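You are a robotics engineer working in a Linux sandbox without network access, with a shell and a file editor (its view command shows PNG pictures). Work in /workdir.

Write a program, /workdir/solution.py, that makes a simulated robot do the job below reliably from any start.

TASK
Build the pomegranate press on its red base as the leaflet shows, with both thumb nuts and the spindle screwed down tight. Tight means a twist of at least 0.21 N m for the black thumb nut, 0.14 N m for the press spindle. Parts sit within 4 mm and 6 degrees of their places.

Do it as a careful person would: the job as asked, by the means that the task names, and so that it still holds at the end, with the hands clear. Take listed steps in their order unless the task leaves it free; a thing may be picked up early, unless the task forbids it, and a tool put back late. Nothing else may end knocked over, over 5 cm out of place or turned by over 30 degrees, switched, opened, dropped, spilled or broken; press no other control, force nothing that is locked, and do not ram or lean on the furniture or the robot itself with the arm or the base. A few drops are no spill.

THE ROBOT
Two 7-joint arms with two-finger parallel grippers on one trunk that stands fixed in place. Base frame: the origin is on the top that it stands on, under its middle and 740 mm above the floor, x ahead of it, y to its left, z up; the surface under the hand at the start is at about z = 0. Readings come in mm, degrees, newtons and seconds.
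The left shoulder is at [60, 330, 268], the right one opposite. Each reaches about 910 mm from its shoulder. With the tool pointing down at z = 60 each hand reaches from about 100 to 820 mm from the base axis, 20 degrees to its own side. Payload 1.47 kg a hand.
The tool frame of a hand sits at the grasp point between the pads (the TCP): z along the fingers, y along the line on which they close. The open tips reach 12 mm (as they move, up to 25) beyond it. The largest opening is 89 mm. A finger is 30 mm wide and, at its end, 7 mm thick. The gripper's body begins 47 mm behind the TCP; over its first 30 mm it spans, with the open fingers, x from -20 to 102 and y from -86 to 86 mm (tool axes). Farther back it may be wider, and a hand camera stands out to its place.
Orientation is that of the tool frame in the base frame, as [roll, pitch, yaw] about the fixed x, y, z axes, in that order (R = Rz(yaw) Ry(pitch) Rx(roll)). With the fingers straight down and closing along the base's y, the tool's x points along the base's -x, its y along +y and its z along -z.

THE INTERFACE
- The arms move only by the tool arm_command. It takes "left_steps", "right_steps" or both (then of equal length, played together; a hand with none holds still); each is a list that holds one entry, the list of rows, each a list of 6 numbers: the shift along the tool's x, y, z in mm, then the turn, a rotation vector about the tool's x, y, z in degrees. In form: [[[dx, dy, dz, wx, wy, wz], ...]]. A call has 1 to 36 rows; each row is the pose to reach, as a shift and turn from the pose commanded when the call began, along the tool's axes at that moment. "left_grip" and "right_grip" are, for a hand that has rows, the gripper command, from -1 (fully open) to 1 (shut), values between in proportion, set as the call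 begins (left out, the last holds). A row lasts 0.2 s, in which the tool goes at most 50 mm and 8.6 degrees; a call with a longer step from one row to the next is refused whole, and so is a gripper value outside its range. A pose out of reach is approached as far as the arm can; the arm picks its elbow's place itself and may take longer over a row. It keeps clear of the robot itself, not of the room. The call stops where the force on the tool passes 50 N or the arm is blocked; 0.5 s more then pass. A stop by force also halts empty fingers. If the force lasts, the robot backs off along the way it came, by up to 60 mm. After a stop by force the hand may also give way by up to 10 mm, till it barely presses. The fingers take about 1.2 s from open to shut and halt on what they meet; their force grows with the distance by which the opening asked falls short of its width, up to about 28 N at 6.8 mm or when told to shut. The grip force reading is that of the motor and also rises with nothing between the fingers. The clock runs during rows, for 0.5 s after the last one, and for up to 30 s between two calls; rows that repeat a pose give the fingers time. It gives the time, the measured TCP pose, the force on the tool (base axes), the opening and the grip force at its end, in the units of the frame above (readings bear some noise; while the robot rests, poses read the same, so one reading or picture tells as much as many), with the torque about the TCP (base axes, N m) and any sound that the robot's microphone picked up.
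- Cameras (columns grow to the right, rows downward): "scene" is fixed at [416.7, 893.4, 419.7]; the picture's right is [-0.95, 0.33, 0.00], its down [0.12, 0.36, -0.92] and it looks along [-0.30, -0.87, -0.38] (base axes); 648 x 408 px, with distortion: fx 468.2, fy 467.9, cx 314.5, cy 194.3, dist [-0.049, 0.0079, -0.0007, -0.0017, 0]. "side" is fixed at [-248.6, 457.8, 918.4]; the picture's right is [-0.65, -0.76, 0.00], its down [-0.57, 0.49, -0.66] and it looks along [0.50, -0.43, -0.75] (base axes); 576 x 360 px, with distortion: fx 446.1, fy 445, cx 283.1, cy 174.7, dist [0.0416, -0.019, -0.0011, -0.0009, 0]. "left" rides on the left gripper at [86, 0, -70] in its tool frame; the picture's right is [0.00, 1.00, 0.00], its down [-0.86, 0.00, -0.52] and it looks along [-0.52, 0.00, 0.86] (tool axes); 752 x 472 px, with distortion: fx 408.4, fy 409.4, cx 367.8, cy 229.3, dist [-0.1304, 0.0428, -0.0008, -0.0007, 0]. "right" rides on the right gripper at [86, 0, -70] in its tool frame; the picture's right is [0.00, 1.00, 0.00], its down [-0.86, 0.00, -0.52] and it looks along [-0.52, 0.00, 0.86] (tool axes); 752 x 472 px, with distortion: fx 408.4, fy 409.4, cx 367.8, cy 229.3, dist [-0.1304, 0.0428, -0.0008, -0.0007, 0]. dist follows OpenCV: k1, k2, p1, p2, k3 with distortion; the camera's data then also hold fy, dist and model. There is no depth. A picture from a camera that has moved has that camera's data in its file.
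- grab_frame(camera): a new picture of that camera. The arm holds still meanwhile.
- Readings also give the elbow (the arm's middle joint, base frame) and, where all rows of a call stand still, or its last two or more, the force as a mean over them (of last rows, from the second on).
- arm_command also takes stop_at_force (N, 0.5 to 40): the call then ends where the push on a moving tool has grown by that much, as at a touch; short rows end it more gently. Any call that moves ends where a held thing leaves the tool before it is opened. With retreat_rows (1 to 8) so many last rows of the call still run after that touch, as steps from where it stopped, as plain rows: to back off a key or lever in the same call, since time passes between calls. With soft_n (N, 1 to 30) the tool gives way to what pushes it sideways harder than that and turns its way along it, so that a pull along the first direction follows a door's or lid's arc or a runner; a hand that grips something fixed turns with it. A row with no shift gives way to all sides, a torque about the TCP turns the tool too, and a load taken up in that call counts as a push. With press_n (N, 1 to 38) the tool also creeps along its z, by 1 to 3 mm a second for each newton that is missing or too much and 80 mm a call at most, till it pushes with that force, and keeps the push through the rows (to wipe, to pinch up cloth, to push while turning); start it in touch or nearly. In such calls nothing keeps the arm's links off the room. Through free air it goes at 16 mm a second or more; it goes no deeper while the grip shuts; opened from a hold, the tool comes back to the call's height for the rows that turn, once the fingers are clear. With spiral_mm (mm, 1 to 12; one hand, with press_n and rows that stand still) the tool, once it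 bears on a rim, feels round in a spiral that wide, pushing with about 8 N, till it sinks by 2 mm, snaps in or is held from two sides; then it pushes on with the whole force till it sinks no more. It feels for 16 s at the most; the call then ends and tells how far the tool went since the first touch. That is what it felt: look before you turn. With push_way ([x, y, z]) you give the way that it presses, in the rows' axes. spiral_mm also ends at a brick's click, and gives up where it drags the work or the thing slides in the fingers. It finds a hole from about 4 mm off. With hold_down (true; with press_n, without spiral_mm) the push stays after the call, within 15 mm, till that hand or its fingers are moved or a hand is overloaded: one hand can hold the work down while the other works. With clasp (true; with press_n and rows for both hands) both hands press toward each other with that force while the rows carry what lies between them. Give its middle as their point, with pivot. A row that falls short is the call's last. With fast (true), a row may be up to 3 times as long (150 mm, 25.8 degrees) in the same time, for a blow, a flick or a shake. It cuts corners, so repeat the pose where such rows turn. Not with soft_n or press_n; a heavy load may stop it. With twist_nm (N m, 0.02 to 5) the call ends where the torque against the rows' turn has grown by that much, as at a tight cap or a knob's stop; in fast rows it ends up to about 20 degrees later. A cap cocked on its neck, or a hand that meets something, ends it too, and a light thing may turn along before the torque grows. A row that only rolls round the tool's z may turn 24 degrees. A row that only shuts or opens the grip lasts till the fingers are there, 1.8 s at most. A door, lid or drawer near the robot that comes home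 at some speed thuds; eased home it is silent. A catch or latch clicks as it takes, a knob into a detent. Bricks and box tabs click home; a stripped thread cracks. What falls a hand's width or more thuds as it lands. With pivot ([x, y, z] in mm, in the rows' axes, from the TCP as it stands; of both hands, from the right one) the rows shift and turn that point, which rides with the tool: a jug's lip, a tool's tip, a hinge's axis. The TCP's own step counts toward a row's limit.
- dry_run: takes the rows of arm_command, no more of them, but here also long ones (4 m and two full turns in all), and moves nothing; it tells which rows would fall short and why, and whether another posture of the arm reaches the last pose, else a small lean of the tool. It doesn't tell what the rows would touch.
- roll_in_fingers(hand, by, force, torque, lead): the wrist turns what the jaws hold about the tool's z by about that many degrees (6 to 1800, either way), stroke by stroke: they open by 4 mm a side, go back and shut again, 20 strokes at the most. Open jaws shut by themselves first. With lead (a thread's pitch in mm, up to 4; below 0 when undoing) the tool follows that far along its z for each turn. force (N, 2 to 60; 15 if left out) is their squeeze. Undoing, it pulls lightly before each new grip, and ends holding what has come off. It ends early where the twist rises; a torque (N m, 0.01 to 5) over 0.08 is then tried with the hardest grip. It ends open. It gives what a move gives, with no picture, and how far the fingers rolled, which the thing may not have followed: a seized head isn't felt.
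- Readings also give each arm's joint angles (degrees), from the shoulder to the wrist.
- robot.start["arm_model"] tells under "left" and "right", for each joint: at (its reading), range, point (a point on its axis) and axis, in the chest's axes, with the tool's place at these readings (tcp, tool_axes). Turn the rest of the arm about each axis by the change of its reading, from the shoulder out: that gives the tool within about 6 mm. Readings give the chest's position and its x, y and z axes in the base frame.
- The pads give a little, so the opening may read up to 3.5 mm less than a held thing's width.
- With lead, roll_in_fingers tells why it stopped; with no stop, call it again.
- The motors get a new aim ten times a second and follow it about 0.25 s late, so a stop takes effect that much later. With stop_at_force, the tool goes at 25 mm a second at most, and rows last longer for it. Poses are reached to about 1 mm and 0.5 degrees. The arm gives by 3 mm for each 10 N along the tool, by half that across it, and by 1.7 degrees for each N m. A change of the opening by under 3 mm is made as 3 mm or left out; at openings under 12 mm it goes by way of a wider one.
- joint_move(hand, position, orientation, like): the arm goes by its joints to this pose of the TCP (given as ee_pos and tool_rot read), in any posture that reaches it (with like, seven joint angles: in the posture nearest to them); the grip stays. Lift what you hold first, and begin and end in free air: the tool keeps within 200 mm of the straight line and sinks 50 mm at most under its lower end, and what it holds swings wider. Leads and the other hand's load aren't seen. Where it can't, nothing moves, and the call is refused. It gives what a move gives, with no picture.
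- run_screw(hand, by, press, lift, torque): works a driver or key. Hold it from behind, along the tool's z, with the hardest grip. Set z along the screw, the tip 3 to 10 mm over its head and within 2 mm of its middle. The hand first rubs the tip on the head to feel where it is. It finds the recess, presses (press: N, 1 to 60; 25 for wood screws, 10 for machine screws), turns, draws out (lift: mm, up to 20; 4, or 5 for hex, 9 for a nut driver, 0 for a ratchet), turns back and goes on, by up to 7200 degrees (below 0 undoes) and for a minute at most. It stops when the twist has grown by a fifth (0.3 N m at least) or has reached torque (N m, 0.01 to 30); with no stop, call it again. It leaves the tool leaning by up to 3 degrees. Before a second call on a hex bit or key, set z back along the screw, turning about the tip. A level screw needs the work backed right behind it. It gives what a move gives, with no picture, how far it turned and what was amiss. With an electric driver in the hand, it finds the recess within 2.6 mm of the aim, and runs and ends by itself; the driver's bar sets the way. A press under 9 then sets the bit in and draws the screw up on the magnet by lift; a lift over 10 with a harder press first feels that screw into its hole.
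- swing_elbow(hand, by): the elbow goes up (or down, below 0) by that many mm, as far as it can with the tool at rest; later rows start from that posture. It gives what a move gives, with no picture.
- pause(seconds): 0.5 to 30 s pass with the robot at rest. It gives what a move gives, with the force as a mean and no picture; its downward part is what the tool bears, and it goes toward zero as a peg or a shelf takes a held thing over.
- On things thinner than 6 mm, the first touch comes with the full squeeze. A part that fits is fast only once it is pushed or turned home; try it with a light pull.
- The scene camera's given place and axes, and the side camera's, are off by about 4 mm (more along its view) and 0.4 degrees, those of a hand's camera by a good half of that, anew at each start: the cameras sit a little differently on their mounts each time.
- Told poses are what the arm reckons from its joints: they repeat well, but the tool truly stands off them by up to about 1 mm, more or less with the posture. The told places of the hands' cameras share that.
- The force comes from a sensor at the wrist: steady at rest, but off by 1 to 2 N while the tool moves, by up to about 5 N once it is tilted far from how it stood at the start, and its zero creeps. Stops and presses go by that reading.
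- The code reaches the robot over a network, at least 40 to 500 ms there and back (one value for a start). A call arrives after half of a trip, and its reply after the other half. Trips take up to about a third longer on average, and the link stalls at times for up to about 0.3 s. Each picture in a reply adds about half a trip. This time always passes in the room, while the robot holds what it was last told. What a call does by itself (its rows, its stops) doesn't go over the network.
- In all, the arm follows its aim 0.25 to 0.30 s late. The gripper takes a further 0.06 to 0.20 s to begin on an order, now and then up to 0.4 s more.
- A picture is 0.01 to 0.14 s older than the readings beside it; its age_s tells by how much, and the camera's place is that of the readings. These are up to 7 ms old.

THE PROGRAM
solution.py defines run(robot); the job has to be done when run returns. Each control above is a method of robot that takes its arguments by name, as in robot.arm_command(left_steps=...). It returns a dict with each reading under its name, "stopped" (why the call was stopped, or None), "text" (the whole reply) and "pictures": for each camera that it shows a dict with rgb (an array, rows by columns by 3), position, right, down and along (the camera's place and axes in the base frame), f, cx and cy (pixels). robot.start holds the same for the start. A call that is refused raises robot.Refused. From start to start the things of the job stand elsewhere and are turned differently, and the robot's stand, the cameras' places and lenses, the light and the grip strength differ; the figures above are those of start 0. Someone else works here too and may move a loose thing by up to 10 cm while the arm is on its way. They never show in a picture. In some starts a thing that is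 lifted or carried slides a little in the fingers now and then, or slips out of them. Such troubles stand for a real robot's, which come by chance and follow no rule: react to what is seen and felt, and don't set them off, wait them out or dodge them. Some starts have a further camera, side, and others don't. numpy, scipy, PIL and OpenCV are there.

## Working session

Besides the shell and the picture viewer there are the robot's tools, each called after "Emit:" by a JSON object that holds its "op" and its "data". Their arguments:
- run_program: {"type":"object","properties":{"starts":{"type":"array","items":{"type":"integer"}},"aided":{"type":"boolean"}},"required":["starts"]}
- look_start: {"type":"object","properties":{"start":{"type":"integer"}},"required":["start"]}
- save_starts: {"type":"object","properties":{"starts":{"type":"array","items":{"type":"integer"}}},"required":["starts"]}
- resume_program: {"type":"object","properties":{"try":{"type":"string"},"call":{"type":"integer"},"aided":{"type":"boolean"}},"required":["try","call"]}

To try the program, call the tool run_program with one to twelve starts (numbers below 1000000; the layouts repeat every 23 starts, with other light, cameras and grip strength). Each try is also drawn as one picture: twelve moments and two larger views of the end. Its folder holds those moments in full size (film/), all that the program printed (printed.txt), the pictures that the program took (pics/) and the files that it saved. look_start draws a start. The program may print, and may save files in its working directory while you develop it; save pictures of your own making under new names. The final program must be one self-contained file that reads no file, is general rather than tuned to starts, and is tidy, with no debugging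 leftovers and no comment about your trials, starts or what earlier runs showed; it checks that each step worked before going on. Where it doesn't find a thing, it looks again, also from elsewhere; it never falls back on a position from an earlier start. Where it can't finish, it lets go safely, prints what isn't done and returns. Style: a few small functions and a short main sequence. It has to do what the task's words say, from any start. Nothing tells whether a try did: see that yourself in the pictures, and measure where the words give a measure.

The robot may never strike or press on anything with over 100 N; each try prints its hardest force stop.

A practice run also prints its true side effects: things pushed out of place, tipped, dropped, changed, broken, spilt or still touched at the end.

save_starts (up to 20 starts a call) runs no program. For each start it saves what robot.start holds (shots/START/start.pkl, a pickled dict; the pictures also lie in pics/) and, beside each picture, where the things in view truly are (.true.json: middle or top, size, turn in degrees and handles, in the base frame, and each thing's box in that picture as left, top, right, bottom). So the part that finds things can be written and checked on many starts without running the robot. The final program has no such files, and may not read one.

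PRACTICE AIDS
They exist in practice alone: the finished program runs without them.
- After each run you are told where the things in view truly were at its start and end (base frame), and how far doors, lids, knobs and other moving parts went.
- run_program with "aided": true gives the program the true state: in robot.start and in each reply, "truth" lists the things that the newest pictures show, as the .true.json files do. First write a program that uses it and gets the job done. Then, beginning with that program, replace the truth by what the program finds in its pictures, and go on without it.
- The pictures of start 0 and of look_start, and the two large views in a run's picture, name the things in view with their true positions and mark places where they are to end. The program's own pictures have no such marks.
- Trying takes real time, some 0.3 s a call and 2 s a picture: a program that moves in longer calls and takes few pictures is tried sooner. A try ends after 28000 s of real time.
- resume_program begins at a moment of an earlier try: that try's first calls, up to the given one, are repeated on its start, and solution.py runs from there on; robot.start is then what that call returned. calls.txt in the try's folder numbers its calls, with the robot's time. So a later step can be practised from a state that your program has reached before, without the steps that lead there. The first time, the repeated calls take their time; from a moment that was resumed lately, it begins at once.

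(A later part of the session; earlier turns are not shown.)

```bash
cd /workdir && cat src/d_search.py src/e_arm.py
```

```text
def edge_directions(image, blur):
    """The doubled angle of the edge at each pixel, as a vector that is about 1 long on clear edges."""
    x, y = cv2.Sobel(image, -1, 1, 0, scale=.125), cv2.Sobel(image, -1, 0, 1, scale=.125)
    xx, yy, xy = (cv2.GaussianBlur(cv2.transform(a, np.ones((1, 3))), (0, 0), blur) for a in (x * x, y * y, x * y))
    return np.dstack([xx - yy, 2 * xy]) / (xx + yy + 12 / blur)[..., None]


def doubled(across):
    x, y = np.moveaxis(across, -1, 0)
    return np.stack([x * x - y * y, 2 * x * y], -1)


def correlate(plane, edges, weights):
    """The weighted mean of a map over the given edge points, for every place that they can be shifted to."""
    cells = np.round(edges[:, 1::-1] / CELL).astype(int)
    half = abs(cells).max()
    kernel = np.zeros((2 * half + 1,) * 2)
    np.add.at(kernel, tuple((cells + half).T), weights / len(edges))
    return cv2.filter2D(np.float32(plane), -1, kernel)


def map_from_above(views, shape):
    """Edge directions and the shape's colour over the table, at the height of the shape's top face."""
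    x, y = (axis.reshape(-1, 8).mean(1) for axis in (TABLE_X, TABLE_Y))
    grid = np.dstack(np.broadcast_arrays(x, y[:, None], shape.stands_at + shape.patch[1]))
    total = 0
    for view in views:
        at = cv2.resize(np.float32(view.pixels(grid)), None, fx=8, fy=8)
        seen, image = sample(view.free, at, cv2.INTER_NEAREST), sample(view.image, at, cv2.INTER_LINEAR)
        coloured = has_colour(view.tones(image), shape.colour)
        total = total + np.dstack([edge_directions(image, .7), coloured, seen]) * seen[..., None]
    return total[..., :2] / (total[..., 3:] + .01), total[..., 2] / (total[..., 3] + .01)


def match_from_above(views, shape):
    """For each place on the table, how well the shape's top face matches the pictures there, and at which yaw."""
    directions, coloured = map_from_above(views, shape)
    top = shape.outline(np.array([0, .1, 1e4]))
    top = top[abs(top[:, 2] - shape.patch[1]) < 5]
    best, best_yaw = np.zeros((2, *coloured.shape), np.float32)
    for yaw in np.arange(-180, 0, 200 / shape.slabs[0][0] if shape.slabs else 180):
        edges = carried(pose(yaw=yaw), top)
        score = sum(correlate(directions[..., i], edges, -doubled(edges[:, 3:5])[:, i]) for i in (0, 1))
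        best_yaw[score > best] = yaw
        best = np.maximum(best, score)
    within = correlate(coloured, circle(0, *shape.patch), 1)
    around = correlate(coloured, circle(0, norm(top[:, :2], axis=1).max() + 8, 0), 1)
    return best * np.minimum(within / .6, 1) * (1 - around / 2), best_yaw


def find(views, shape, how_many, known):
    """Up to so many things of this shape that stand upright somewhere clear of the known ones."""
    score, yaw = match_from_above(views, shape)
    found, tried = [], [thing.pose for thing in known]
    while len(found) < how_many:
        for T in tried:
            score[np.hypot(TABLE_X - T[0, 3], TABLE_Y[:, None] - T[1, 3]) < 24] = 0
        row, column = np.unravel_index(score.argmax(), score.shape)
        if score[row, column] < .45:
            break
        tried.append(pose(TABLE_X[column], TABLE_Y[row], shape.stands_at, yaw=yaw[row, column]))
        T, quality = fit_resting(views, shape, tried[-1], known)
        if quality > SEEN:
            found.append(Thing(shape, T))
    return found


def novelty(views, earlier, shape, grid, known):
    """For each point of a grid, how surely it shows something new, of the shape's colour at best (0 to 1)."""
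    before = np.array([np.zeros(grid.shape), *(view.tones_at(grid) for view in earlier)])
    now = np.array([view.tones_at(grid, known) for view in views])
    gaps = np.fmin.reduce(norm((now[:, None] - before) * (1, 1, .25), axis=4), 1)
    votes = (gaps > .13) * (.5 + .5 * has_colour(now, shape.sides or shape.colour))
    return votes.sum(0) / (np.isfinite(gaps).sum(0) + .5)


def changed_spots(views, earlier, shape, known):
    """The places that look different from earlier, those of the shape's colour first."""
    x, y = np.mgrid[30:560:5, -420:560:5]
    share = np.max([novelty(views, earlier, shape, np.dstack([x, y, z + 0 * x]), known) for z in (12, 35)], 0)
    score = cv2.GaussianBlur(share ** 2, (0, 0), np.ptp(shape.corners, axis=0).max() / 25)
    while score.max() > .06:
        spot = x.flat[score.argmax()], y.flat[score.argmax()]
        score[np.hypot(x - spot[0], y - spot[1]) < 45] = 0
        yield pose(*spot)


def attitudes(shape):
    """Ways that a dropped part may lie, in groups that are tipped alike."""
    tips, yaws = ((0, 12, 24), range(0, 360, 6)) if shape in BARS else (range(0, 181, 15), range(0, 360, 12))
    for tip in tips:
        spins = range(0, 180, 45) if shape.slabs and tip % 180 else (0,)
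        yield [pose(pitch=tip, yaw=yaw) @ pose(yaw=spin) for spin in spins
               for yaw in (yaws if tip % 180 or shape.slabs else (0,))]


def likely_poses(views, shape, spot):
    """The poses near a spot in which the shape's outline matches the pictures best, two for each tilt."""
    shifts = np.mgrid[-33:34:3, -33:34:3, 0:21:10].reshape(3, -1).T
    middle = (*spot[:2, 3], 20)
    maps = [np.dstack([edge_directions(view.image, 2), has_colour(view.tones(view.image), shape.sides or shape.colour)])
            * view.free[..., None] for view in views]
    offsets = [(view.pixels(middle + shifts) - view.pixels(np.array(middle)))[:, None] for view in views]

    def match(attitude):
        T, score = pose(*spot[:2, 3]) @ shape.lying(attitude), 0
        for view, image, offset in zip(views, maps, offsets):
            edges = shape.outline(apply(inv(T), view.eye))
            at, across = view.edge_pixels(carried(T, edges[::len(edges) // 50 + 1]))
            on, within = (sample(image, offset + p, cv2.INTER_NEAREST) for p in (at, .75 * at + .25 * at.mean(0)))
            score += (on[..., :2] * doubled(across)).sum(2).mean(1) * (1 + within[..., 2].mean(1))
        return score.max(), pose(*shifts[score.argmax()]) @ T

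    return [T for group in attitudes(shape) for _, T in sorted(map(match, group), key=lambda m: -m[0])[:2]]


def looks_like_top(view, shape, T):
    """Above 0 if a part's top shows where it would at pose T, below 0 if something else does."""
    eye = apply(inv(T), view.eye)
    if shape.bore and len(shape.floor(eye)) > 15:
        offset, strength = view.nearest_edges(*view.edge_pixels(carried(T, shape.floor(eye))), 3)
        return np.mean(strength * (abs(offset) < 2)) - .4
    if not shape.bore and eye[2] > norm(eye[:2]) / 2:
        tones = view.tones_at(apply(T, circle(0, *shape.patch)[None, :, :3]))
        return has_colour(tones, shape.colour).mean() - has_colour(tones, shape.sides).mean() / 2
    return 0


def fit_dropped(views, shape, spot, others):
    """The pose of a part that lies anyhow near a spot. In doubt, it is level."""
    def fits(guesses):
        return [fit_shape(views, shape, T, (4, 4, 4, tip, tip, 6), others, (reach, 4, 3, 2, 2, 1.5))
                for T in guesses for tip in ((6, .01) if is_level(T) else (6,)) for reach in (3, 7)]

    def merit(fitted):
        T, quality = fitted
        sunk = apply(T, shape.corners)[:, 2].min() < -4
        edges = sum(len(seen_edges(view, shape, T, others)) for view in views)
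        return (quality - SEEN + .04 * is_level(T) - .2 * sunk) * edges

    best = max(fits([spot, spot @ shape.flip, *likely_poses(views, shape, spot @ pose(z=shape.height / 2))]), key=merit)
    T, quality = max([best, *fits(raised(best[0], up) for up in (-5, 4, 8, 12))], key=merit)
    if shape.sides and sum(looks_like_top(v, shape, T @ shape.flip) - looks_like_top(v, shape, T) for v in views) > .15:
        return max(fits([T @ shape.flip]), key=merit)
    return T @ shape.flip if shape in REVERSIBLE and tilt(T) > 90 else T, quality


def fit_shape(views, shape, guess, spread, others, reaches=(8, 5, 3, 2, 1.5)):
    """Like fit, with the spread along level axes."""
    level = pose(*guess[:3, 3], yaw=heading(guess))
    local = inv(level) @ guess
    T, quality = fit(views, lambda view, T: carried(local, seen_edges(view, shape, T @ local, others)), level, spread,
                     reaches)
    return T @ local, quality


def fit_resting(views, shape, guess, others):
    """The pose of a thing that may have been shifted or turned, but not tipped."""
    return fit_shape(views, shape, guess, (3, 3, .7, .01, .01, 3 if shape.slabs or tilt(guess) > 1 else .01), others)


def fit_placed(views, shape, guess, others):
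    """The pose of an upright thing whose height is known."""
    return fit_shape(views, shape, guess, (2, 2, .02, .002, .002, .7 if shape.slabs else .002), others)


def fit_held(view, shape, guess, grip):
    """The pose of a held part, which may have slid between the pads or swivelled about the line joining them."""
    local = inv(grip) @ guess

    def refine(start, swivel=3.):
        spread = (2, .5, 2, .5, swivel, 3 if shape in (BRIDGE, SPINDLE) else .5)
        return fit([view], lambda _, T: carried(local, seen_edges(view, shape, T @ local)), start, spread,
                   (10, 6, 4, 3, 2, 2))

    edges = carried(local, seen_edges(view, shape, guess))[::2]
    slips = [grip @ pose(x, 0, z, pitch=pitch, yaw=yaw) for yaw in ((-6, -3, 0, 3, 6) if shape is BRIDGE else (0,))
             for x in range(-6, 7, 3) for z in range(-6, 10, 3) for pitch in range(-36, 37, 3)]
    at, across = view.edge_pixels(np.array([carried(T, edges) for T in slips]))
    scores = (sample(edge_directions(view.image, 3), at) * doubled(across)).sum(2).mean(1)
    T, quality = refine(grip)
    for start in [raised(grip, -down) for down in (4, 7, 10)] + [slips[k] for k in np.argsort(-scores)[:5]]:
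        other, its_quality = refine(start)
        if its_quality > quality + .1:
            T, quality = other, its_quality
    if shape not in BARS and abs(to_row(inv(grip) @ T)[4]) < 2:
        T[:3, :3] = grip[:3, :3]
        T, quality = refine(T, swivel=.02)
    return T @ local, quality


# ---------------------------------------------------------------- the arms

PARKED = {'left': pointing_down(165, 715, 330, 165), 'right': pointing_down(400, -520, 330, 60)}
CLEAR_HEIGHT, CLEAR_RADIUS = 290, 490


class Arm:
    def __init__(self, robot, side):
        self.robot, self.side, self.reading = robot, side, robot.start
        model, chest = robot.start['arm_model'][side], np.array(robot.start['chest position'])
        self.model_angles, self.model_tool = np.array(model['at']), np.array(model['tool_axes']).T
        self.model_points, self.model_tcp = model['point'] + chest, model['tcp'] + chest
        self.model_axes = model['axis'] / norm(model['axis'], axis=1)[:, None]
        self.shoulder, self.sense = self.model_points[0, :2], np.sign(self.model_axes[0, 2])
        self.aim, self.mount, self.wood, self.mishaps = self.pose, None, None, []

    def read(self, name):
        return self.reading[f'{self.side}_{name}']

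    @property
    def pose(self):
        return pose(*self.read('ee_pos'), *self.read('tool_rot'))

    @property
    def wrist(self):
        """The last joint's angle; it grows as the hand screws something in."""
        return self.sense * self.read('joint angles')[6]

    @property
    def force(self):
        return np.array(self.read('contact_force'))

    def mishaps_near(self, T):
        return sum(apart(T, P) < 45 and abs(wrap(heading(T) - heading(P))) < 40 for P in self.mishaps)

    def polar(self, T):
        x, y = T[:2, 3] - self.shoulder
        return np.hypot(x, y), np.degrees(np.arctan2(y, x))

    def forward(self, angles):
        """The tool's place and rotation, and a point on and the direction of each joint's axis."""
        R, shift, points, axes = np.eye(3), np.zeros(3), [], []
        turns = Rotation.from_rotvec(self.model_axes * (angles - self.model_angles)[:, None], degrees=True).as_matrix()
        for point, axis, turn in zip(self.model_points, self.model_axes, turns):
            points.append(R @ point + shift)
            axes.append(R @ axis)
            shift, R = R @ (point - turn @ point) + shift, R @ turn
        return R @ self.model_tcp + shift, R @ self.model_tool, np.array(points), np.array(axes)

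    def angles_for(self, T):
        """Joint angles for a hand pose with the elbow straight up, or None."""
        bearing = self.polar(T @ WRIST)[1]
        angles = np.array([self.sense * bearing, -20, 0, 120, 0, 70, self.sense * wrap(bearing - heading(T) + 180)])
        for _ in range(25):
            tcp, R, points, axes = self.forward(angles)
            error = np.r_[(T[:3, 3] - tcp) / 300, Rotation.from_matrix(T[:3, :3] @ R.T).as_rotvec()]
            if norm(error) < 1e-3:
                return np.r_[angles[:6], wrap(angles[6])]
            J = np.vstack([np.cross(axes, tcp - points).T / 300, axes.T]) * (1, 1, 0, 1, 1, 1, 1)
            step = np.degrees(J.T @ np.linalg.solve(J @ J.T + 1e-4 * np.eye(6), error))
            angles += step * min(1, 25 / abs(step).max())
        return None

    def slack(self, T):
        """How many degrees the joints have to spare at a hand pose; below 0 if it is out of reach."""
        q = self.angles_for(T)
        if q is None:
            return -99
        return min(4 * (181 - q[3]), q[3] - 25, 100 - abs(q[4]), q[5] - 12, 160 - q[5], 165 - abs(q[6]))

    def rows(self, path):
        return {f'{self.side}_steps': [[to_row(inv(self.aim) @ T).tolist() for T in path]]}

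    def call(self, control, **arguments):
        try:
            return control(**arguments)
        except self.robot.Refused as refusal:
            raise Trouble(f'a move was refused: {refusal}') from None

    def can_follow(self, path):
        outline = path[::-1 - len(path) // 36][::-1]
        return 'fall short' not in self.call(self.robot.dry_run, **self.rows(outline))['text']

    def follow(self, path, **options):
        """Goes through the poses and tells whether it got to the last one."""
        for i in range(0, len(path), 36):
            self.reading = self.call(self.robot.arm_command, **self.rows(path[i:i + 36]), **options)
            self.aim = path[i:i + 36][-1]
            if self.reading['stopped'] or 'out of reach' in self.reading['text']:
                self.aim = self.pose
                return False
        return True

    def move(self, T, step=35, **options):
        start, row = self.aim, to_row(inv(self.aim) @ T)
        n = int(max(norm(row[:3]) / step, norm(row[3:]) / 8)) + 1
        arrived = self.follow([between(start, T, (k + 1) / n) for k in range(n)], **options)
        if "row's line" in (self.reading['stopped'] or '') and norm(row[:3]) > 2:
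            self.aim = between(start, T, to_row(inv(start) @ self.pose)[:3] @ row[:3] / (row[:3] @ row[:3]))
        return arrived

    def roll(self, angle, step, **options):
        n = int(np.ceil(abs(angle) / step))
        return self.follow([self.aim @ pose(yaw=angle * (k + 1) / n) for k in range(n)], **options)

    def arcs(self, T):
        """Some ways round the shoulder to a hand pose that leans as the hand does now."""
        start, end = np.array([*self.polar(self.aim), self.aim[2, 3], 0]), np.array([*self.polar(T), T[2, 3], 0])
        twist = wrap(heading(T) - heading(self.aim)) - (end[1] - start[1])
        angles = self.angles_for(T)
        end[3] = twist + 360 * round((self.wrist - (0 if angles is None else self.sense * angles[6]) - twist) / 360)
        middle = (start + end)[:3] / 2
        for stops in ([], [(*middle, 0)], [(*middle, end[3])], [(380, *start[1:]), (380, *end[1:])]):
            path = []
            for a, b in zip([start, *stops], [*stops, end]):
                radial, bearing, up, turn = np.subtract(b, a)
                n = int(max(abs(bearing + turn) / 8, norm([radial, np.radians(bearing) * max(a[0], b[0]), up]) / 35)) + 1
                for r, bearing, z, turn in np.linspace(a, b, n + 1)[1:]:
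                    path.append(pose(yaw=bearing - start[1] + turn) @ self.aim)
                    path[-1][:3, 3] = *(self.shoulder + direction(bearing) * r), z
            yield path

    def swing(self, T, obstacles):
        """Goes round the shoulder to a hand pose, by the way that leaves most room."""
        if norm(self.aim[2, :3] - T[2, :3]) > .2:
            self.move(pointing_down(*self.aim[:3, 3], heading(self.aim)))
        boxes = hand_boxes(self.read('grip_width'))
        ways = sorted(self.arcs(T), key=lambda way: -min(min(self.slack(P), clearance(P, boxes, obstacles), 12)
                                                         for P in way))
        return self.follow(next(filter(self.can_follow, ways), ways[0])) and self.move(T)

    def drawn_in(self, T):
        """A hand pose made so high and near the shoulder that a swing from there passes over everything."""
        radius, bearing = max(self.polar(T), self.polar(T @ WRIST))
        return pose(*direction(bearing) * min(0, CLEAR_RADIUS - radius), max(0, CLEAR_HEIGHT - T[2, 3])) @ T

    def is_at(self, T):
        return norm(to_row(inv(self.aim) @ T)) < 3

    def move_joints(self, T):
        angles = self.angles_for(T)
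        like = {} if angles is None else {'like': np.r_[angles[:6], angles[6].clip(-170, 170)].tolist()}
        turn = Rotation.from_matrix(T[:3, :3]).as_euler('xyz', degrees=True)
        try:
            self.reading = self.robot.joint_move(hand=self.side, position=T[:3, 3].tolist(),
                                                 orientation=turn.tolist(), **like)
            self.aim = self.pose if self.reading['stopped'] else T
        except self.robot.Refused:
            self.swing(T, np.zeros((0, 3)))

    def jump(self, T):
        """Takes the empty hand from one pose high above the table to another."""
        if self.is_at(T):
            return
        for go, P in (self.move, self.drawn_in(self.aim)), (self.move_joints, self.drawn_in(T)), (self.move, T):
            if not self.is_at(P):
                go(P)
            if norm(self.pose[:3, 3] - P[:3, 3]) > 15:
                raise Trouble(f'the {self.side} arm did not get where it was sent')

    def grip(self, opening):
        self.follow([self.aim], **{f'{self.side}_grip': float(np.clip(1 - 2 * opening / 89, -1, 1))})

    def settle(self):
        """In free air, draws the assumed aim toward where the hand has come to rest."""
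        self.aim = between(self.aim, self.pose, .5)

    def look(self):
        """Lets the arm settle and takes a picture. The first must show the open fingers over the table."""
        self.reading = self.robot.pause(seconds=.5)
        self.settle()
        picture, opening = self.robot.grab_frame(camera=self.side)['pictures'][self.side], self.read('grip_width')
        if self.mount is None:
            self.mount = camera_mount(picture, opening)
        view = View(picture, self.pose, self.mount, opening)
        if self.wood is None:
            self.wood = view.table_colour()
        view.wood = self.wood
        return view
```

```bash
cd /workdir && cat src/f_bench.py
```

```text
# ---------------------------------------------------------------- the bench

SURVEY = {'right': [(220, 0, 150), (420, 0, 130), (230, -200, 150), (380, -300, 90)],
          'left': [(220, 130, 180), (420, 150, 180), (350, 370, 180)]}
SURVEY_SHIFTS = [(0, 0), (45, 40), (-30, -45)]
SEARCH_ORDER = [BRIDGE, CROSSBAR, SPOUT, BASKET, BLACK, BRASS, PLUNGER, NUT, SPINDLE, BEAKER]
ACROSS, ASLANT = (90, -90, 60, -60), (45, -45, 135, -135)
TRUNK = np.vstack([post(0, 0, 58, 0, 80), post(35, 0, 42, 0, 115), post(0, 0, 30, 0, 500)])


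class Bench:
    """The two arms and what is known to stand on the table."""

    def __init__(self, robot):
        self.arms = [Arm(robot, 'right'), Arm(robot, 'left')]
        self.todo, self.base, self.built, self.loose = list(STEPS), None, [], []
        self.first_views, self.homes = [], []       # the first pictures, and the loose things as they showed there
        self.inspector = None                       # the arm that measured the press last
        self.leaflet_foot, self.leaflet_sides, self.wall = 0, [-280, 260], None

    def other(self, arm):
        return self.arms[arm is self.arms[0]]

    def use(self, arm):
        """Sends the other arm out of the way."""
        self.other(arm).jump(PARKED[self.other(arm).side])

    def things(self):
        return [self.base, *self.built, *self.loose]

    def parts(self, shape):
        return [thing for thing in self.loose if thing.shape is shape]

    def needed(self, shape):
        return sum(step.shape is shape for step in self.todo)

    def seat(self, step):
        return self.base.pose @ pose(step.along, 0, step.seat)

    def obstacles(self, arm):
        """Points that this arm has to keep clear of."""
        leaflet = [(self.leaflet_foot + .72 * z, self.base.pose[1, 3] + aside, z + 5)
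                   for z in range(0, 270, 15) for aside in np.linspace(*self.leaflet_sides, 28)]
        wall = [(self.wall, y, z) for y in range(-600, 700, 50) for z in range(50, 650, 50)]
        columns = [post(*arm.shoulder, 60, 0, 330), post(*self.other(arm).shoulder, 145, 0, 700)]
        return np.vstack([TRUNK, leaflet, wall, *columns, *map(surface, self.things())])

    def move_press(self, shift):
        for thing in [self.base, *self.built]:
            thing.pose = shift @ thing.pose

    def check_press(self, views):
        """Refines where the press is, by its crossbar once that is on, and tells whether it is still about there."""
        mark = next((thing for thing in self.built if thing.shape is CROSSBAR), self.base)
        T, quality = fit_placed(views, mark.shape, mark.pose, [thing for thing in self.built if thing is not mark])
        if quality > SEEN:
            self.move_press(T @ inv(mark.pose))
        return quality > SEEN

    def find_press(self, views):
        found = find(views, BASE, 1, [])
        if not found:
            raise Trouble('the base is not in sight')
        poses = [pose(*found[0].pose[:2, 3], yaw=heading(found[0].pose) + yaw) for yaw in (0, 180)]
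        self.base = self.base or Thing(BASE, poses[0])
        self.move_press(min(poses, key=lambda T: abs(wrap(heading(T) - heading(self.base.pose)))) @ inv(self.base.pose))

    def note_leaflet(self):
        """The leaflet leans on the wall from behind the things beyond the base, and ends short of those beside it."""
        self.leaflet_foot = max(self.leaflet_foot, self.base.pose[0, 3] + 135)
        for thing in self.loose:
            far, aside = surface(thing)[:, 0].max(), (thing.middle - self.base.pose)[1, 3]
            if abs(aside) < 190:
                self.leaflet_foot = max(self.leaflet_foot, far + (2 if thing.stray else 20))
            elif thing.stray and far > self.leaflet_foot + 20:
                side = int(aside > 0)
                self.leaflet_sides[side] = min(self.leaflet_sides[side], aside - 20 * np.sign(aside), key=abs)
        self.wall = self.wall or self.leaflet_foot + 190
        self.leaflet_foot = min(self.leaflet_foot, self.wall - 150)

    def survey(self, repeats):
        """Looks over the table, from other places when repeated, and finds the base and the upright parts."""
        dx, dy = SURVEY_SHIFTS[repeats % len(SURVEY_SHIFTS)]
        self.inspector, views = None, []
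        for arm in self.arms[::-1]:
            self.use(arm)
            for x, y, yaw in SURVEY[arm.side]:
                arm.jump(pointing_down(x + dx, y + dy, 300, yaw, 25))
                views.append(arm.look())
        if not (self.base and self.check_press(views)):
            self.find_press(views)
        self.loose = [thing for thing in self.parts(CROWN) if fit_resting(views, CROWN, thing.pose, [])[1] > SEEN]
        for shape in filter(self.needed, SEARCH_ORDER):
            self.loose += find(views, shape, self.needed(shape), self.things())
        self.loose += find(views, CROWN, 2 - len(self.parts(CROWN)), self.things())
        self.note_leaflet()
        return views

    def take_stock(self):
        """Notes how everything stands before anything is touched."""
        for repeats in range(len(SURVEY_SHIFTS)):
            with suppress(Trouble):
                self.first_views = self.survey(repeats)
                self.homes = [replace(thing) for thing in self.loose]
                if all(len(self.parts(step.shape)) == self.needed(step.shape) for step in self.todo):
                    return

    def has_moved(self, thing):
        return not any(home.shape is thing.shape and apart(home.pose, thing.pose) < 6 for home in self.homes)

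    def unlike(self, shape):
        """The known things that a stray part of this shape cannot be."""
        return self.built + [thing for thing in self.loose
                             if thing.shape is not shape and not (thing.shape is CROWN and self.has_moved(thing))]

    def is_worth_a_look(self, spot):
        """Whether a spot is clear of the robot's own trunk and columns, and short of the next workplace."""
        place = spot[:2, 3]
        columns = min(norm(place - arm.shoulder * (1, 1.15)) for arm in self.arms)
        return norm(place) > 75 and columns > 110 and place[1] < self.base.pose[1, 3] + 420

    def look_round(self, spot):
        """Pictures of a spot from up to three sides."""
        poses = [pointing_down(*spot[:2, 3], 300, yaw) @ pose(x=70) for yaw in range(0, 360, 30)]
        within_reach = {arm: [T for T in poses if arm.slack(T) > 5 and clearance(T, hand_boxes(89), obstacles) > 10]
                        for arm, obstacles in zip(self.arms, map(self.obstacles, self.arms))}
        arm, views = max(self.arms, key=lambda arm: len(within_reach[arm]) - arm.polar(spot)[0] / 100), []
        self.use(arm)
        for T in within_reach[arm][::(len(within_reach[arm]) + 2) // 3 or 1]:
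            arm.jump(T)
            views.append(arm.look())
        return views

    def examine(self, shape, spots):
        """Looks closely at the spots until a part of this shape shows clearly, and notes the likeliest one."""
        best, part = SURE, None
        for spot in spots:
            views = self.look_round(spot)
            if views:
                T, quality = fit_dropped(views, shape, spot, [self.base, *self.unlike(shape)])
                thing = Thing(shape, T, stray=True)
                inner = .7 * surface(thing) + .3 * thing.middle[:3, 3]
                new = max(novelty(views, self.first_views, shape, inner[None], []).mean(), .7 * (apart(T, spot) < 4))
                best, part = max((best, part), (quality + .4 * (new - .45), thing), key=lambda pair: pair[0])
            if best > SURE + .1:
                break
        if part:
            self.loose = [thing for thing in self.loose if apart(thing.middle, part.middle) > 20] + [part]
            self.note_leaflet()
        return part

    def seek(self, shape, views):
        """Unless all parts of this shape are where they began, finds one that has strayed, however it lies."""
        moved = list(filter(self.has_moved, self.parts(shape)))
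        if len(self.parts(shape)) - len(moved) < self.needed(shape):
            spots = [*(part.pose for part in moved), *changed_spots(views, self.first_views, shape, self.unlike(shape))]
            if not self.examine(shape, list(filter(self.is_worth_a_look, spots))[:3 + len(moved)]):
                self.loose = [thing for thing in self.loose if thing not in moved]

    def bare_sites(self, arm, shape, attitude):
        """Poses for a part on the table itself, far from everything, the parts' tray and rest included."""
        boards = [post(*home.pose[:2, 3], 70, 0, 10) for home in self.homes if home.shape.stands_at]
        points = np.vstack([self.obstacles(arm), post(*self.base.pose[:2, 3], 40, 0, 20), *boards])
        places = [pose(x, y, 5) for x in range(160, int(self.leaflet_foot), 40) for y in range(-240, 281, 40)]
        places = [place for place in places if self.other(arm).polar(place)[0] > 270]
        places.sort(key=lambda place: -norm(points[:, :2] - place[:2, 3], axis=1).min())
        sites = [place @ pose(yaw=yaw) @ shape.lying(attitude) for place in places[:3] for yaw in range(0, 360, 20)]
        return [site for site in sites if clearance(site, shape.box, points) > 8]

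    def holders(self):
        """Points on the pegs and holders in which parts stood."""
        return np.vstack([np.zeros((0, 3))] + [surface(home).clip(None, (1e4, 1e4, 40)) for home in self.homes
                                               if home.shape.stands_at and home.shape not in BARS])

    def look_at_press(self, arm, yaws):
        self.use(arm)
        poses = [pointing_down(*self.base.pose[:2, 3], 300, heading(self.base.pose) + yaw, 8) for yaw in yaws]
        arm.jump(max(poses, key=lambda T: min(arm.slack(T), 10)))
        return arm.look()

    def inspect(self, arm):
        """Measures the press with the hand that is to work on it."""
        self.use(arm)
        if self.inspector is not arm and not self.check_press([self.look_at_press(arm, ACROSS)]):
            raise Trouble('the press is not where it was')
        self.inspector = arm
```

```bash
cd /workdir && cat src/g_job.py
```

```text
# ---------------------------------------------------------------- planning a grasp

def carry_height(grasp):
    return max(230 + grasp[2, 3], 255)


@dataclass
class Plan:
    score: float
    arm: Arm
    step: Step
    grasp: np.ndarray               # the hand's pose in the part's frame
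    site: np.ndarray                # the pose that the part is to have, in the frame of the press's base


def is_handy(T, boxes):
    """Whether a hand pose points well down, closes about level and keeps the hand off the table."""
    lowest = T[2, 3] + (boxes.reshape(-1, 3, 2) * T[2, :3, None]).min(2).sum(1).min()
    return T[2, 2] < -.4 and abs(T[2, 1]) < .45 and lowest > 1


def roomiest(arm, poses, width, play, obstacles, top, wrist=None):
    """The score and index of the hand pose with most room that the arm can reach, also from the height top."""
    shut, opened, best = hand_boxes(width), hand_boxes(width + play), (-np.inf, None)
    rooms = [(clearance(T, opened, obstacles), k) for k, T in enumerate(poses) if is_handy(T, shut)]
    for room, k in sorted(rooms, reverse=True):
        if room <= max(best[0], -8):
            break
        slack = min(arm.slack(at_height(poses[k], z)) for z in np.linspace(poses[k][2, 3], top, 3))
        if slack > 0:
            off = 0 if wrist is None else abs(arm.sense * arm.angles_for(poses[k])[6] - wrist)
            best = max(best, (room + .4 * min(0, slack - 15) - .2 * off - 6 * arm.mishaps_near(poses[k]), k))
    return best


def fitting_plans(bench, step, part, arm):
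    """Ways for this arm to take the part straight to its seat."""
    obstacles = bench.obstacles(arm)
    sites = [pose(step.along, 0, step.seat, yaw=yaw) for yaw in range(0, 360, 180 if step.shape in BARS else 10)]
    for lean, shift, up in product(step.leans, step.shifts, (0, 4.5, 7) if part.stray and step.shape in BARS else (0,)):
        grasps = [pointing_down(shift, 0, step.grip_height + up, yaw, lean) @ inv(pads(step.width))
                  for yaw in step.yaws or range(0, 360, 10)]
        top = carry_height(grasps[0])
        for group in [[grasp] for grasp in grasps] if step.yaws else [grasps]:
            taking, k = roomiest(arm, [part.pose @ grasp for grasp in group], step.width, step.play, obstacles, top)
            if k is None:
                continue
            poses = [bench.base.pose @ site @ group[k] for site in sites]
            placing, i = roomiest(arm, poses, step.width, 10, obstacles, top, -130 if step.pitch else None)
            if step.pitch:
                placing = min(placing, *(clearance(T, hand_boxes(step.width), obstacles) for T in poses[::2]))
            if i is not None:
                awkward = .1 * abs(lean) + .15 * abs(shift) + .6 * up - (arm is bench.inspector)
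                yield Plan(min(taking, placing + 8) - awkward, arm, step, group[k], sites[i])


def any_grasps(step):
    """Grasps with any lean, also beside the part's axis or past its end, each with a score for its hold."""
    shape, boxes = step.shape, hand_boxes(step.width + 3)
    low, high = next(solid[2:4] for solid in shape.cylinders + shape.slabs if solid[2] < step.grip_height < solid[3])
    axis, offs, past = np.outer(np.arange(low + 2, high - 1), (0, 0, 1)), (-4, 0, 4, 8, 12), 3
    if shape is CROSSBAR:
        axis, offs, past = segment((-ROD, 0, high / 2), (ROD, 0, high / 2), 1)[:, :3], range(-60, 61, 20), 6
    corners = apply(pose(yaw=-step.yaws[0] if step.yaws else 0), shape.corners)
    for lean, off, z in product(range(-170, 181, 10), offs, np.linspace(low - past, high + past, 8)):
        pad = pointing_down(off * np.sign(lean or 1), 0, z, 0, lean)
        aside, _, depth = apply(inv(pad), axis).T
        hold, grasp = sum((abs(aside) < 14) & (depth > -20) & (depth < 9)), pad @ inv(pads(step.width))
        if hold >= 5 and clearance(grasp, boxes, corners) > 1:
            yield grasp, min(hold, 14) / 2 - abs(z - (low + high) / 2) / 10 - abs(off) / 20 - 7


def righting_sites(bench, step, arm):
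    """Where a part may be set upright, or else tipped or upside down, each as a score and the poses to choose from.

    A tipped part must leave room for a new grasp from its top.
    The spindle cannot stand on the table, so it goes loosely into its hole.
    """
    if step.shape is SPINDLE:
        return [(0, [at_height(bench.seat(step), step.rest) @ pose(yaw=yaw) for yaw in range(0, 360, 20)])]
    obstacles, middle = bench.obstacles(arm), step.shape.height / 2
    anew = np.array([pointing_down(0, 0, middle + 5, yaw, lean) for yaw in (0, 180) for lean in (-45, 45)])
    ways = [(-20, [site for site in bench.bare_sites(arm, step.shape, pose(pitch=tip))
                   if roomiest(arm, site @ anew, step.width, step.play, obstacles, CLEAR_HEIGHT)[0] > 2])
            for tip in (90, -90)]
    ways += [(score, bench.bare_sites(arm, step.shape, pose(pitch=tip))) for score, tip in ((0, 0), (-32, 180))]
    return [(score, sites) for score, sites in ways if sites]


def righting_plans(bench, step, part, arm):
    """Ways for this arm to set a fallen part down where there is room, upright if one turn of the hand can do that."""
    obstacles, best, options = np.vstack([bench.obstacles(arm), bench.holders()]), -np.inf, []
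    ends = (pose(), step.shape.flip) if step.shape in REVERSIBLE else (pose(),)
    spins = np.array([end @ pose(yaw=yaw) for end in ends for yaw in step.yaws or range(0, 360, 15)])
    for (grasp, hold), (score, sites) in product(any_grasps(step), righting_sites(bench, step, arm)):
        slant = 1 + max((part.pose @ spins @ grasp)[:, 2, 2].min(), (sites[0] @ grasp)[2, 2])
        if slant < .6:
            options.append((score + hold - 10 * slant, grasp, sites))
    for merit, grasp, sites in sorted(options, key=lambda option: -option[0]):
        if merit + 6 <= best:
            break
        taking, k = roomiest(arm, part.pose @ spins @ grasp, step.width, step.play, obstacles, CLEAR_HEIGHT)
        if merit + taking > best:
            placing, i = roomiest(arm, sites @ grasp, step.width, 10, obstacles, CLEAR_HEIGHT)
            if i is not None:
                best, site = max(best, merit + min(taking, placing, 6)), sites[i] @ inv(spins[k])
                interim = replace(step, pitch=0, seat=site[2, 3])
                if step.shape is not SPINDLE:
                    interim.entry, interim.onto = interim.seat, None
                yield Plan(merit + min(taking, placing, 6), arm, interim, spins[k] @ grasp, inv(bench.base.pose) @ site)


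def best_plan(bench, step, part):
    arms = [arm for arm in bench.arms if bench.other(arm).polar(part.pose)[0] > 270]
    plans = [plan for arm in arms for plan in fitting_plans(bench, step, part, arm)]
    good_enough = 1 if tilt(part.pose) > 10 else -2
    if part.stray and step.shape is not BRIDGE and all(plan.score < good_enough for plan in plans):
        plans += [plan for arm in arms for plan in righting_plans(bench, step, part, arm)]
    if not plans:
        raise Trouble('there is no room for the hand')
    return max(plans, key=lambda plan: plan.score)


# ---------------------------------------------------------------- handling one part

class Job:
    """One go at fitting a part to the press, or at righting one that has fallen."""

    def __init__(self, bench, step):
        if not bench.parts(step.shape):
            raise Trouble('it is not in sight')
        self.part = min(bench.parts(step.shape), key=lambda part: (not part.stray, apart(part.pose, bench.seat(step))))
        bench.loose.remove(self.part)
        plan = best_plan(bench, step, self.part)
        self.bench, self.arm, self.step, self.grasp, self.site = bench, plan.arm, plan.step, plan.grasp, plan.site
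        self.righting = plan.step is not step
        self.top = CLEAR_HEIGHT if self.righting else carry_height(self.grasp)
        self.held = None            # the part's pose in the tool frame while it is gripped
        self.place = None           # the pose that it is to have, as seen from above
        self.idle = None            # the force reading while the part hangs free
        self.landed = False         # whether it may be sitting in its place

    @property
    def level(self):
        """The height of the held part's underside."""
        return (self.arm.pose @ self.held)[2, 3]

    @property
    def slant(self):
        return tilt(self.arm.pose @ self.held)

    @property
    def swivel(self):
        """How far the part has tipped in the fingers."""
        return tilt(self.grasp @ self.held)

    def goal(self, z):
        """The hand pose that has the part straight over its place, with its underside at height z."""
        return at_height(self.place, z) @ inv(self.held)

    def gripping(self):
        return abs(self.arm.read('grip_width') - self.step.width) < 4.5

    def measure(self):
        """Looks how the part lies in the fingers now, and returns the view."""
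        view = self.arm.look()
        if not self.gripping():
            raise Trouble('it is not in the fingers')
        T, quality = fit_held(view, self.step.shape, view.hand @ self.held, view.hand @ pads(self.step.width))
        if quality < SEEN:
            raise Trouble('it has shifted in the fingers')
        self.held = inv(view.hand) @ T
        return view

    def take(self):
        """Comes down over the part, looking again at each stage, and grips it."""
        arm, part, step = self.arm, self.part, self.step
        arm.jump(at_height(part.pose @ self.grasp, self.top))
        arm.grip(step.width + step.play)
        overhang = surface(part)[:, 2].max() - (part.pose @ self.grasp @ pads(step.width))[2, 3]
        for above in max(overhang, 0) + 55, 28, 0:
            if not arm.move(raised(part.pose @ self.grasp, above), stop_at_force=7):
                short = (arm.pose - part.pose @ self.grasp)[2, 3]
                if short > 4:
                    raise Trouble('something is in the way of the hand')
                self.grasp = inv(part.pose) @ raised(part.pose, short + 2.5) @ self.grasp
            T, quality = fit_resting([arm.look()], step.shape, part.pose, self.bench.things())
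            if quality < SEEN - .1 * (tilt(T) > 10):
                raise Trouble('it is not where it was')
            part.pose = T
        arm.move(part.pose @ self.grasp)
        arm.grip(0)
        if not self.gripping():
            raise Trouble('the fingers missed it')
        self.held = inv(self.grasp)

    def sidestep(self):
        """The shift that lets hand and part rise with most room, for they may be under the arm's own shoulder."""
        arm, obstacles = self.arm, self.bench.obstacles(self.arm)
        shoulder = np.vstack([obstacles, post(*arm.shoulder, 90, 50, 350)])
        box, boxes = self.step.shape.box, hand_boxes(self.step.width)

        def room(shift):
            way = [at_height(shift @ arm.aim, z) for z in np.linspace(arm.aim[2, 3] + 30, self.top, 6)]
            return min(min(clearance(T @ self.held, box, shoulder), clearance(T, boxes, obstacles), arm.slack(T), 10)
                       for T in way) - norm(shift[:3, 3]) / 20

        return max([pose()] + [pose(*direction(a) * d) for a in range(0, 360, 45) for d in (25, 50)], key=room)

    def lift(self):
        arm = self.arm
        if not (arm.move(raised(arm.aim, 6 if self.step.shape in BARS else 35), step=10)
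                and arm.move(raised(self.sidestep() @ arm.aim, 30)) and arm.move(at_height(arm.aim, self.top))):
            raise Trouble('lifting it was stopped')
        self.measure()
        if self.swivel > 10 or inv(self.held)[2, 3] > self.grasp[2, 3] + 4.5 and not self.righting:
            raise Trouble('it has slid in the fingers')

    def carry(self):
        """Takes the part over its seat and measures, in one picture, both it and what it goes onto."""
        arm, bench, onto = self.arm, self.bench, self.step.onto
        self.place = at_height(bench.base.pose @ self.site, 0)
        if not arm.swing(at_height(self.place @ self.grasp, self.top), bench.obstacles(arm)):
            raise Trouble('carrying it was stopped')
        view = self.measure()
        if self.swivel > 10:
            raise Trouble('it has tipped in the fingers')
        if onto:
            guess = next((thing.pose for thing in bench.things() if thing.shape is onto), self.place)
            others = [thing for thing in bench.built if thing.shape is not onto]
            T, quality = fit_placed([view], onto, guess, [Thing(self.step.shape, view.hand @ self.held), *others])
            if quality > SEEN:
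                self.place = pose(*T[:2, 3], yaw=heading(self.place) + heading(T) - heading(guess))
            elif not self.righting:
                raise Trouble('the press is not where it was')

    def align(self):
        """Brings the part upright and centred just above its entry."""
        for _ in range(3):
            if not self.arm.move(self.goal(self.step.entry + 10), stop_at_force=7):
                raise Trouble('something is in the way over the press')
            self.measure()
            off = to_row(inv(at_height(self.place, self.level)) @ self.arm.pose @ self.held)
            if norm(off[:2]) < 1 and norm(off[3:]) < .8:
                break
        self.idle = self.arm.force
        self.arm.move(self.goal(self.step.entry + 4), stop_at_force=7)

    def upright(self, z):
        """Like goal, but over the spot where the part is now."""
        return pose(*(self.arm.aim @ self.held - self.place)[:2, 3]) @ self.goal(z)

    def give_way(self):
        """Tells whether a rod or wall pushes the part sideways, and if so moves it off that and toward the middle."""
        push = (self.arm.force - self.idle)[:2]
        if norm(push) > 1.5:
            self.arm.move(pose(*(.45 * push).clip(-2, 2)) @ self.arm.aim)
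        return norm(push) > 1.5

    def feel_round(self):
        """Slides the part in a small spiral, pressing it lightly on the edge that it has met."""
        self.arm.move(self.upright(self.level + 1))
        middle = raised(self.arm.aim, -1.7)
        self.arm.follow([pose(*direction(45 * k) * (.8 + .065 * k), -.025 * k) @ middle for k in range(36)],
                        stop_at_force=7)
        if not self.give_way():
            self.arm.move(middle)
            self.give_way()

    def swing_in(self, z, side):
        """Levels a bar that is on one rod only at height z, swinging its high end across the other rod meanwhile."""
        T = self.arm.aim @ self.held
        end = pose(x=-ROD * np.sign(T[2, 0]))
        pivot = (T @ end)[:3, 3]
        tipped = pose(*pivot, yaw=heading(self.place) - heading(T)) @ pose(*-pivot) @ T @ end
        level = pose(*pivot[:2], z, yaw=heading(self.place))
        path = [between(tipped, level, share) @ pose(yaw=side * (1.6 * share - .8)) for share in np.linspace(0, 1, 12)]
        self.arm.follow([P @ inv(self.held @ end) for P in path[:1] + path], stop_at_force=5)
        self.arm.move(level @ inv(self.held @ end), stop_at_force=5)
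        self.give_way()

    def enter(self, z):
        """Lowers the part past an edge to height z. A bar that catches at one end tips rather than pushes back."""
        bar = self.step.shape in BARS
        for attempt in range(7):
            if not self.arm.move(self.upright(z), stop_at_force=5) or bar:
                self.give_way()
                self.measure()
            if bar and self.slant > 1.3:
                self.swing_in(z, (-1) ** attempt)
            elif self.level > z + 2:
                self.feel_round()
            else:
                return True
        return False

    def set_down(self):
        """Lowers the part the rest of the way, yielding if it binds, and tells whether it rests at its height."""
        arm, rest = self.arm, self.step.rest
        for _ in range(4):
            if self.level > rest + 20:
                arm.move(raised(arm.aim, rest + 5 - self.level), stop_at_force=10)
            if arm.move(raised(arm.aim, rest - 7 - self.level), stop_at_force=5):
                return False
            if abs(self.level - rest) < 2.2:
                return True
            arm.move(raised(arm.aim, 1.5))
            self.give_way()
            self.measure()
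        return False

    def insert(self):
        """Puts the part onto its rods or into its hole. The rods have further edges a little below their tips."""
        step = self.step
        stages = sorted({max(step.entry - depth, step.rest + 3) for depth in (6, 13)}, reverse=True)
        for _ in range(4):
            self.align()
            if all(map(self.enter, stages)) and self.set_down() and (not step.pitch or self.start_thread()):
                return
            if not self.arm.move(raised(self.arm.aim, step.entry + 10 - self.level), stop_at_force=20):
                raise Trouble('it is stuck part way')
        raise Trouble('it does not go into its place')

    def turn_about_part(self, angle, **options):
        centre = pose(*(self.arm.aim @ self.held)[:2, 3])
        turns = np.linspace(0, angle, int(abs(angle) / 8) + 2)[1:]
        return self.arm.follow([centre @ pose(yaw=-a) @ inv(centre) @ self.arm.aim for a in turns], **options)

    def start_thread(self):
        """Gives the first turn under a light push, and tells whether the thread then holds against a pull."""
        arm, start = self.arm, self.arm.wrist
        downward = arm.pose[:3, :3].T @ (0, 0, -1)
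        self.turn_about_part(100 - start, press_n=4, push_way=downward.tolist(), twist_nm=.2)
        arm.aim = at_height(arm.aim, arm.pose[2, 3] - 2.5)
        pressed = arm.pose[2, 3]
        arm.move(raised(arm.aim, 6), step=2)
        if arm.pose[2, 3] - pressed < 1.5:
            return arm.move(raised(arm.aim, -3.5))
        arm.move(raised(arm.aim, 5))
        self.turn_about_part(start - arm.wrist)
        return False

    def regrip(self, z):
        """Takes a new, upright grip half a turn back, and returns the torque sensor's zero."""
        arm = self.arm
        arm.grip(self.step.width + 14)
        arm.roll(-180, 22.5)
        arm.settle()
        self.held = inv(self.grasp)
        arm.move(pointing_down(*self.place[:2, 3], z + self.grasp[2, 3], heading(arm.aim)))
        zero = arm.read('ft_torque')[2]
        arm.grip(0)
        if not self.gripping():
            raise Trouble('the fingers lost it on its thread')
        return zero

    def wrench(self, zero):
        """Turns on in small steps while the twist lasts, and tells whether it has reached the step's torque."""
        arm, twists = self.arm, [0]
        while arm.wrist < 155 and (len(twists) < 5 or max(twists[-3:]) > .08):
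            arm.roll(3 if twists[-1] < .17 else 1.5, 3)
            twists.append(arm.read('ft_torque')[2] - zero)
            if twists[-1] > self.step.torque:
                return True
        return False

    def screw_down(self):
        arm, step = self.arm, self.step
        turned, zero, tight = 220, 0, False
        while not tight:
            if turned > 2 * THREAD_TURN:
                raise Trouble('it does not come tight')
            if arm.wrist > 20:
                zero = self.regrip(max(step.seat, step.rest - step.pitch * turned / 360))
            start, far = arm.wrist, turned < THREAD_TURN - 500
            if not arm.roll(max(90 - start, 30), 22.5 if far else 5, twist_nm=.2 if far else .1):
                if not arm.reading['stopped']:
                    raise Trouble('the hand cannot turn it there')
                tight = self.wrench(zero)
            turned += max(arm.wrist - start, 30)
        if turned < THREAD_TURN - 700:
            raise Trouble('it binds before it is down')

    def release(self):
        """Lets go and takes the hand straight up."""
        arm = self.arm
        if self.held is not None:
            self.part.pose, self.held = arm.pose @ self.held, None
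            arm.grip(self.step.width + (6 if self.step.shape is PLUNGER else 10))
        if arm.aim[2, 3] < CLEAR_HEIGHT - 3:
            arm.move(raised(arm.aim, 30), step=15)
            arm.move(at_height(arm.aim, max(arm.aim[2, 3], CLEAR_HEIGHT)))
        arm.grip(89)

    def put_back(self):
        """After trouble, returns the part, if it is still held and comes free, to where it was taken from."""
        arm, origin = self.arm, self.part.pose
        arm.mishaps.append(arm.pose)
        if self.held is not None and self.gripping():
            back = origin @ (inv(self.held) if self.swivel < 15 else self.grasp)
            arm.move(at_height(arm.aim, self.top), stop_at_force=20)
            if not arm.reading['stopped']:
                arm.swing(at_height(origin @ self.grasp, self.top), self.bench.obstacles(arm))
                for above in 50, -3:
                    if self.gripping():
                        arm.move(raised(back, above), stop_at_force=7)
        self.release()

    def run(self):
        self.bench.inspect(self.arm)
        self.take()
        self.lift()
        self.carry()
        self.landed = not (self.righting or self.step.pitch)
        if self.step.entry > self.step.seat:
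            self.insert()
        else:
            self.align()
            self.arm.move(self.goal(self.step.seat - 12), stop_at_force=4)
        if self.step.pitch:
            self.screw_down()
            self.landed = True
        self.release()

    def check(self):
        """Looks whether the part has stayed in its place, and then counts it as part of the press."""
        bench, step = self.bench, self.step
        guess = pose(*bench.seat(step)[:3, 3], yaw=heading(self.part.pose))
        for yaws in ACROSS, ASLANT:
            view = bench.look_at_press(self.arm, yaws)
            self.part.pose, quality = fit_placed([view], step.shape, guess, bench.things())
            if quality > SEEN and apart(self.part.pose, guess) < 3.5:
                bench.built.append(self.part)
                bench.inspector = self.arm if yaws is ACROSS and bench.check_press([view]) else None
                return True
        return False


# ---------------------------------------------------------------- the main sequence

def fit_part(bench, step):
    """Fits one part, looking over the whole table again whenever something goes wrong."""
    job, troubles, in_doubt = None, Counter(), False
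    for _ in range(12):
        try:
            if in_doubt or not bench.parts(step.shape):
                views = bench.survey(max(0, troubles.total() - 1))
                if job and job.landed and len(bench.parts(step.shape)) < bench.needed(step.shape) and job.check():
                    return True
                bench.seek(step.shape, views)
            job, in_doubt = Job(bench, step), False
            job.run()
            if job.landed and job.check():
                return True
            if job.landed or not bench.examine(step.shape, [job.part.pose]):
                raise Trouble('it is not where it was set down')
        except (Trouble, ValueError) as trouble:    # a fit that breaks down raises ValueError
            print(f'{step.shape.name}: {trouble}')
            troubles[str(trouble)] += 1
            in_doubt = True
            if job:
                with suppress(Trouble):
                    job.put_back()
            if troubles[str(trouble)] == 4:
                break
    return False


def run(robot):
    bench = Bench(robot)
    bench.take_stock()
    while bench.todo and fit_part(bench, bench.todo[0]):
        print(f'{bench.todo.pop(0).shape.name}: in place')
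    for arm in bench.arms:
        with suppress(Trouble):
            arm.jump(PARKED[arm.side])
    print('Not done: ' + ', '.join(step.shape.name for step in bench.todo) if bench.todo else 'The press is built.')
```

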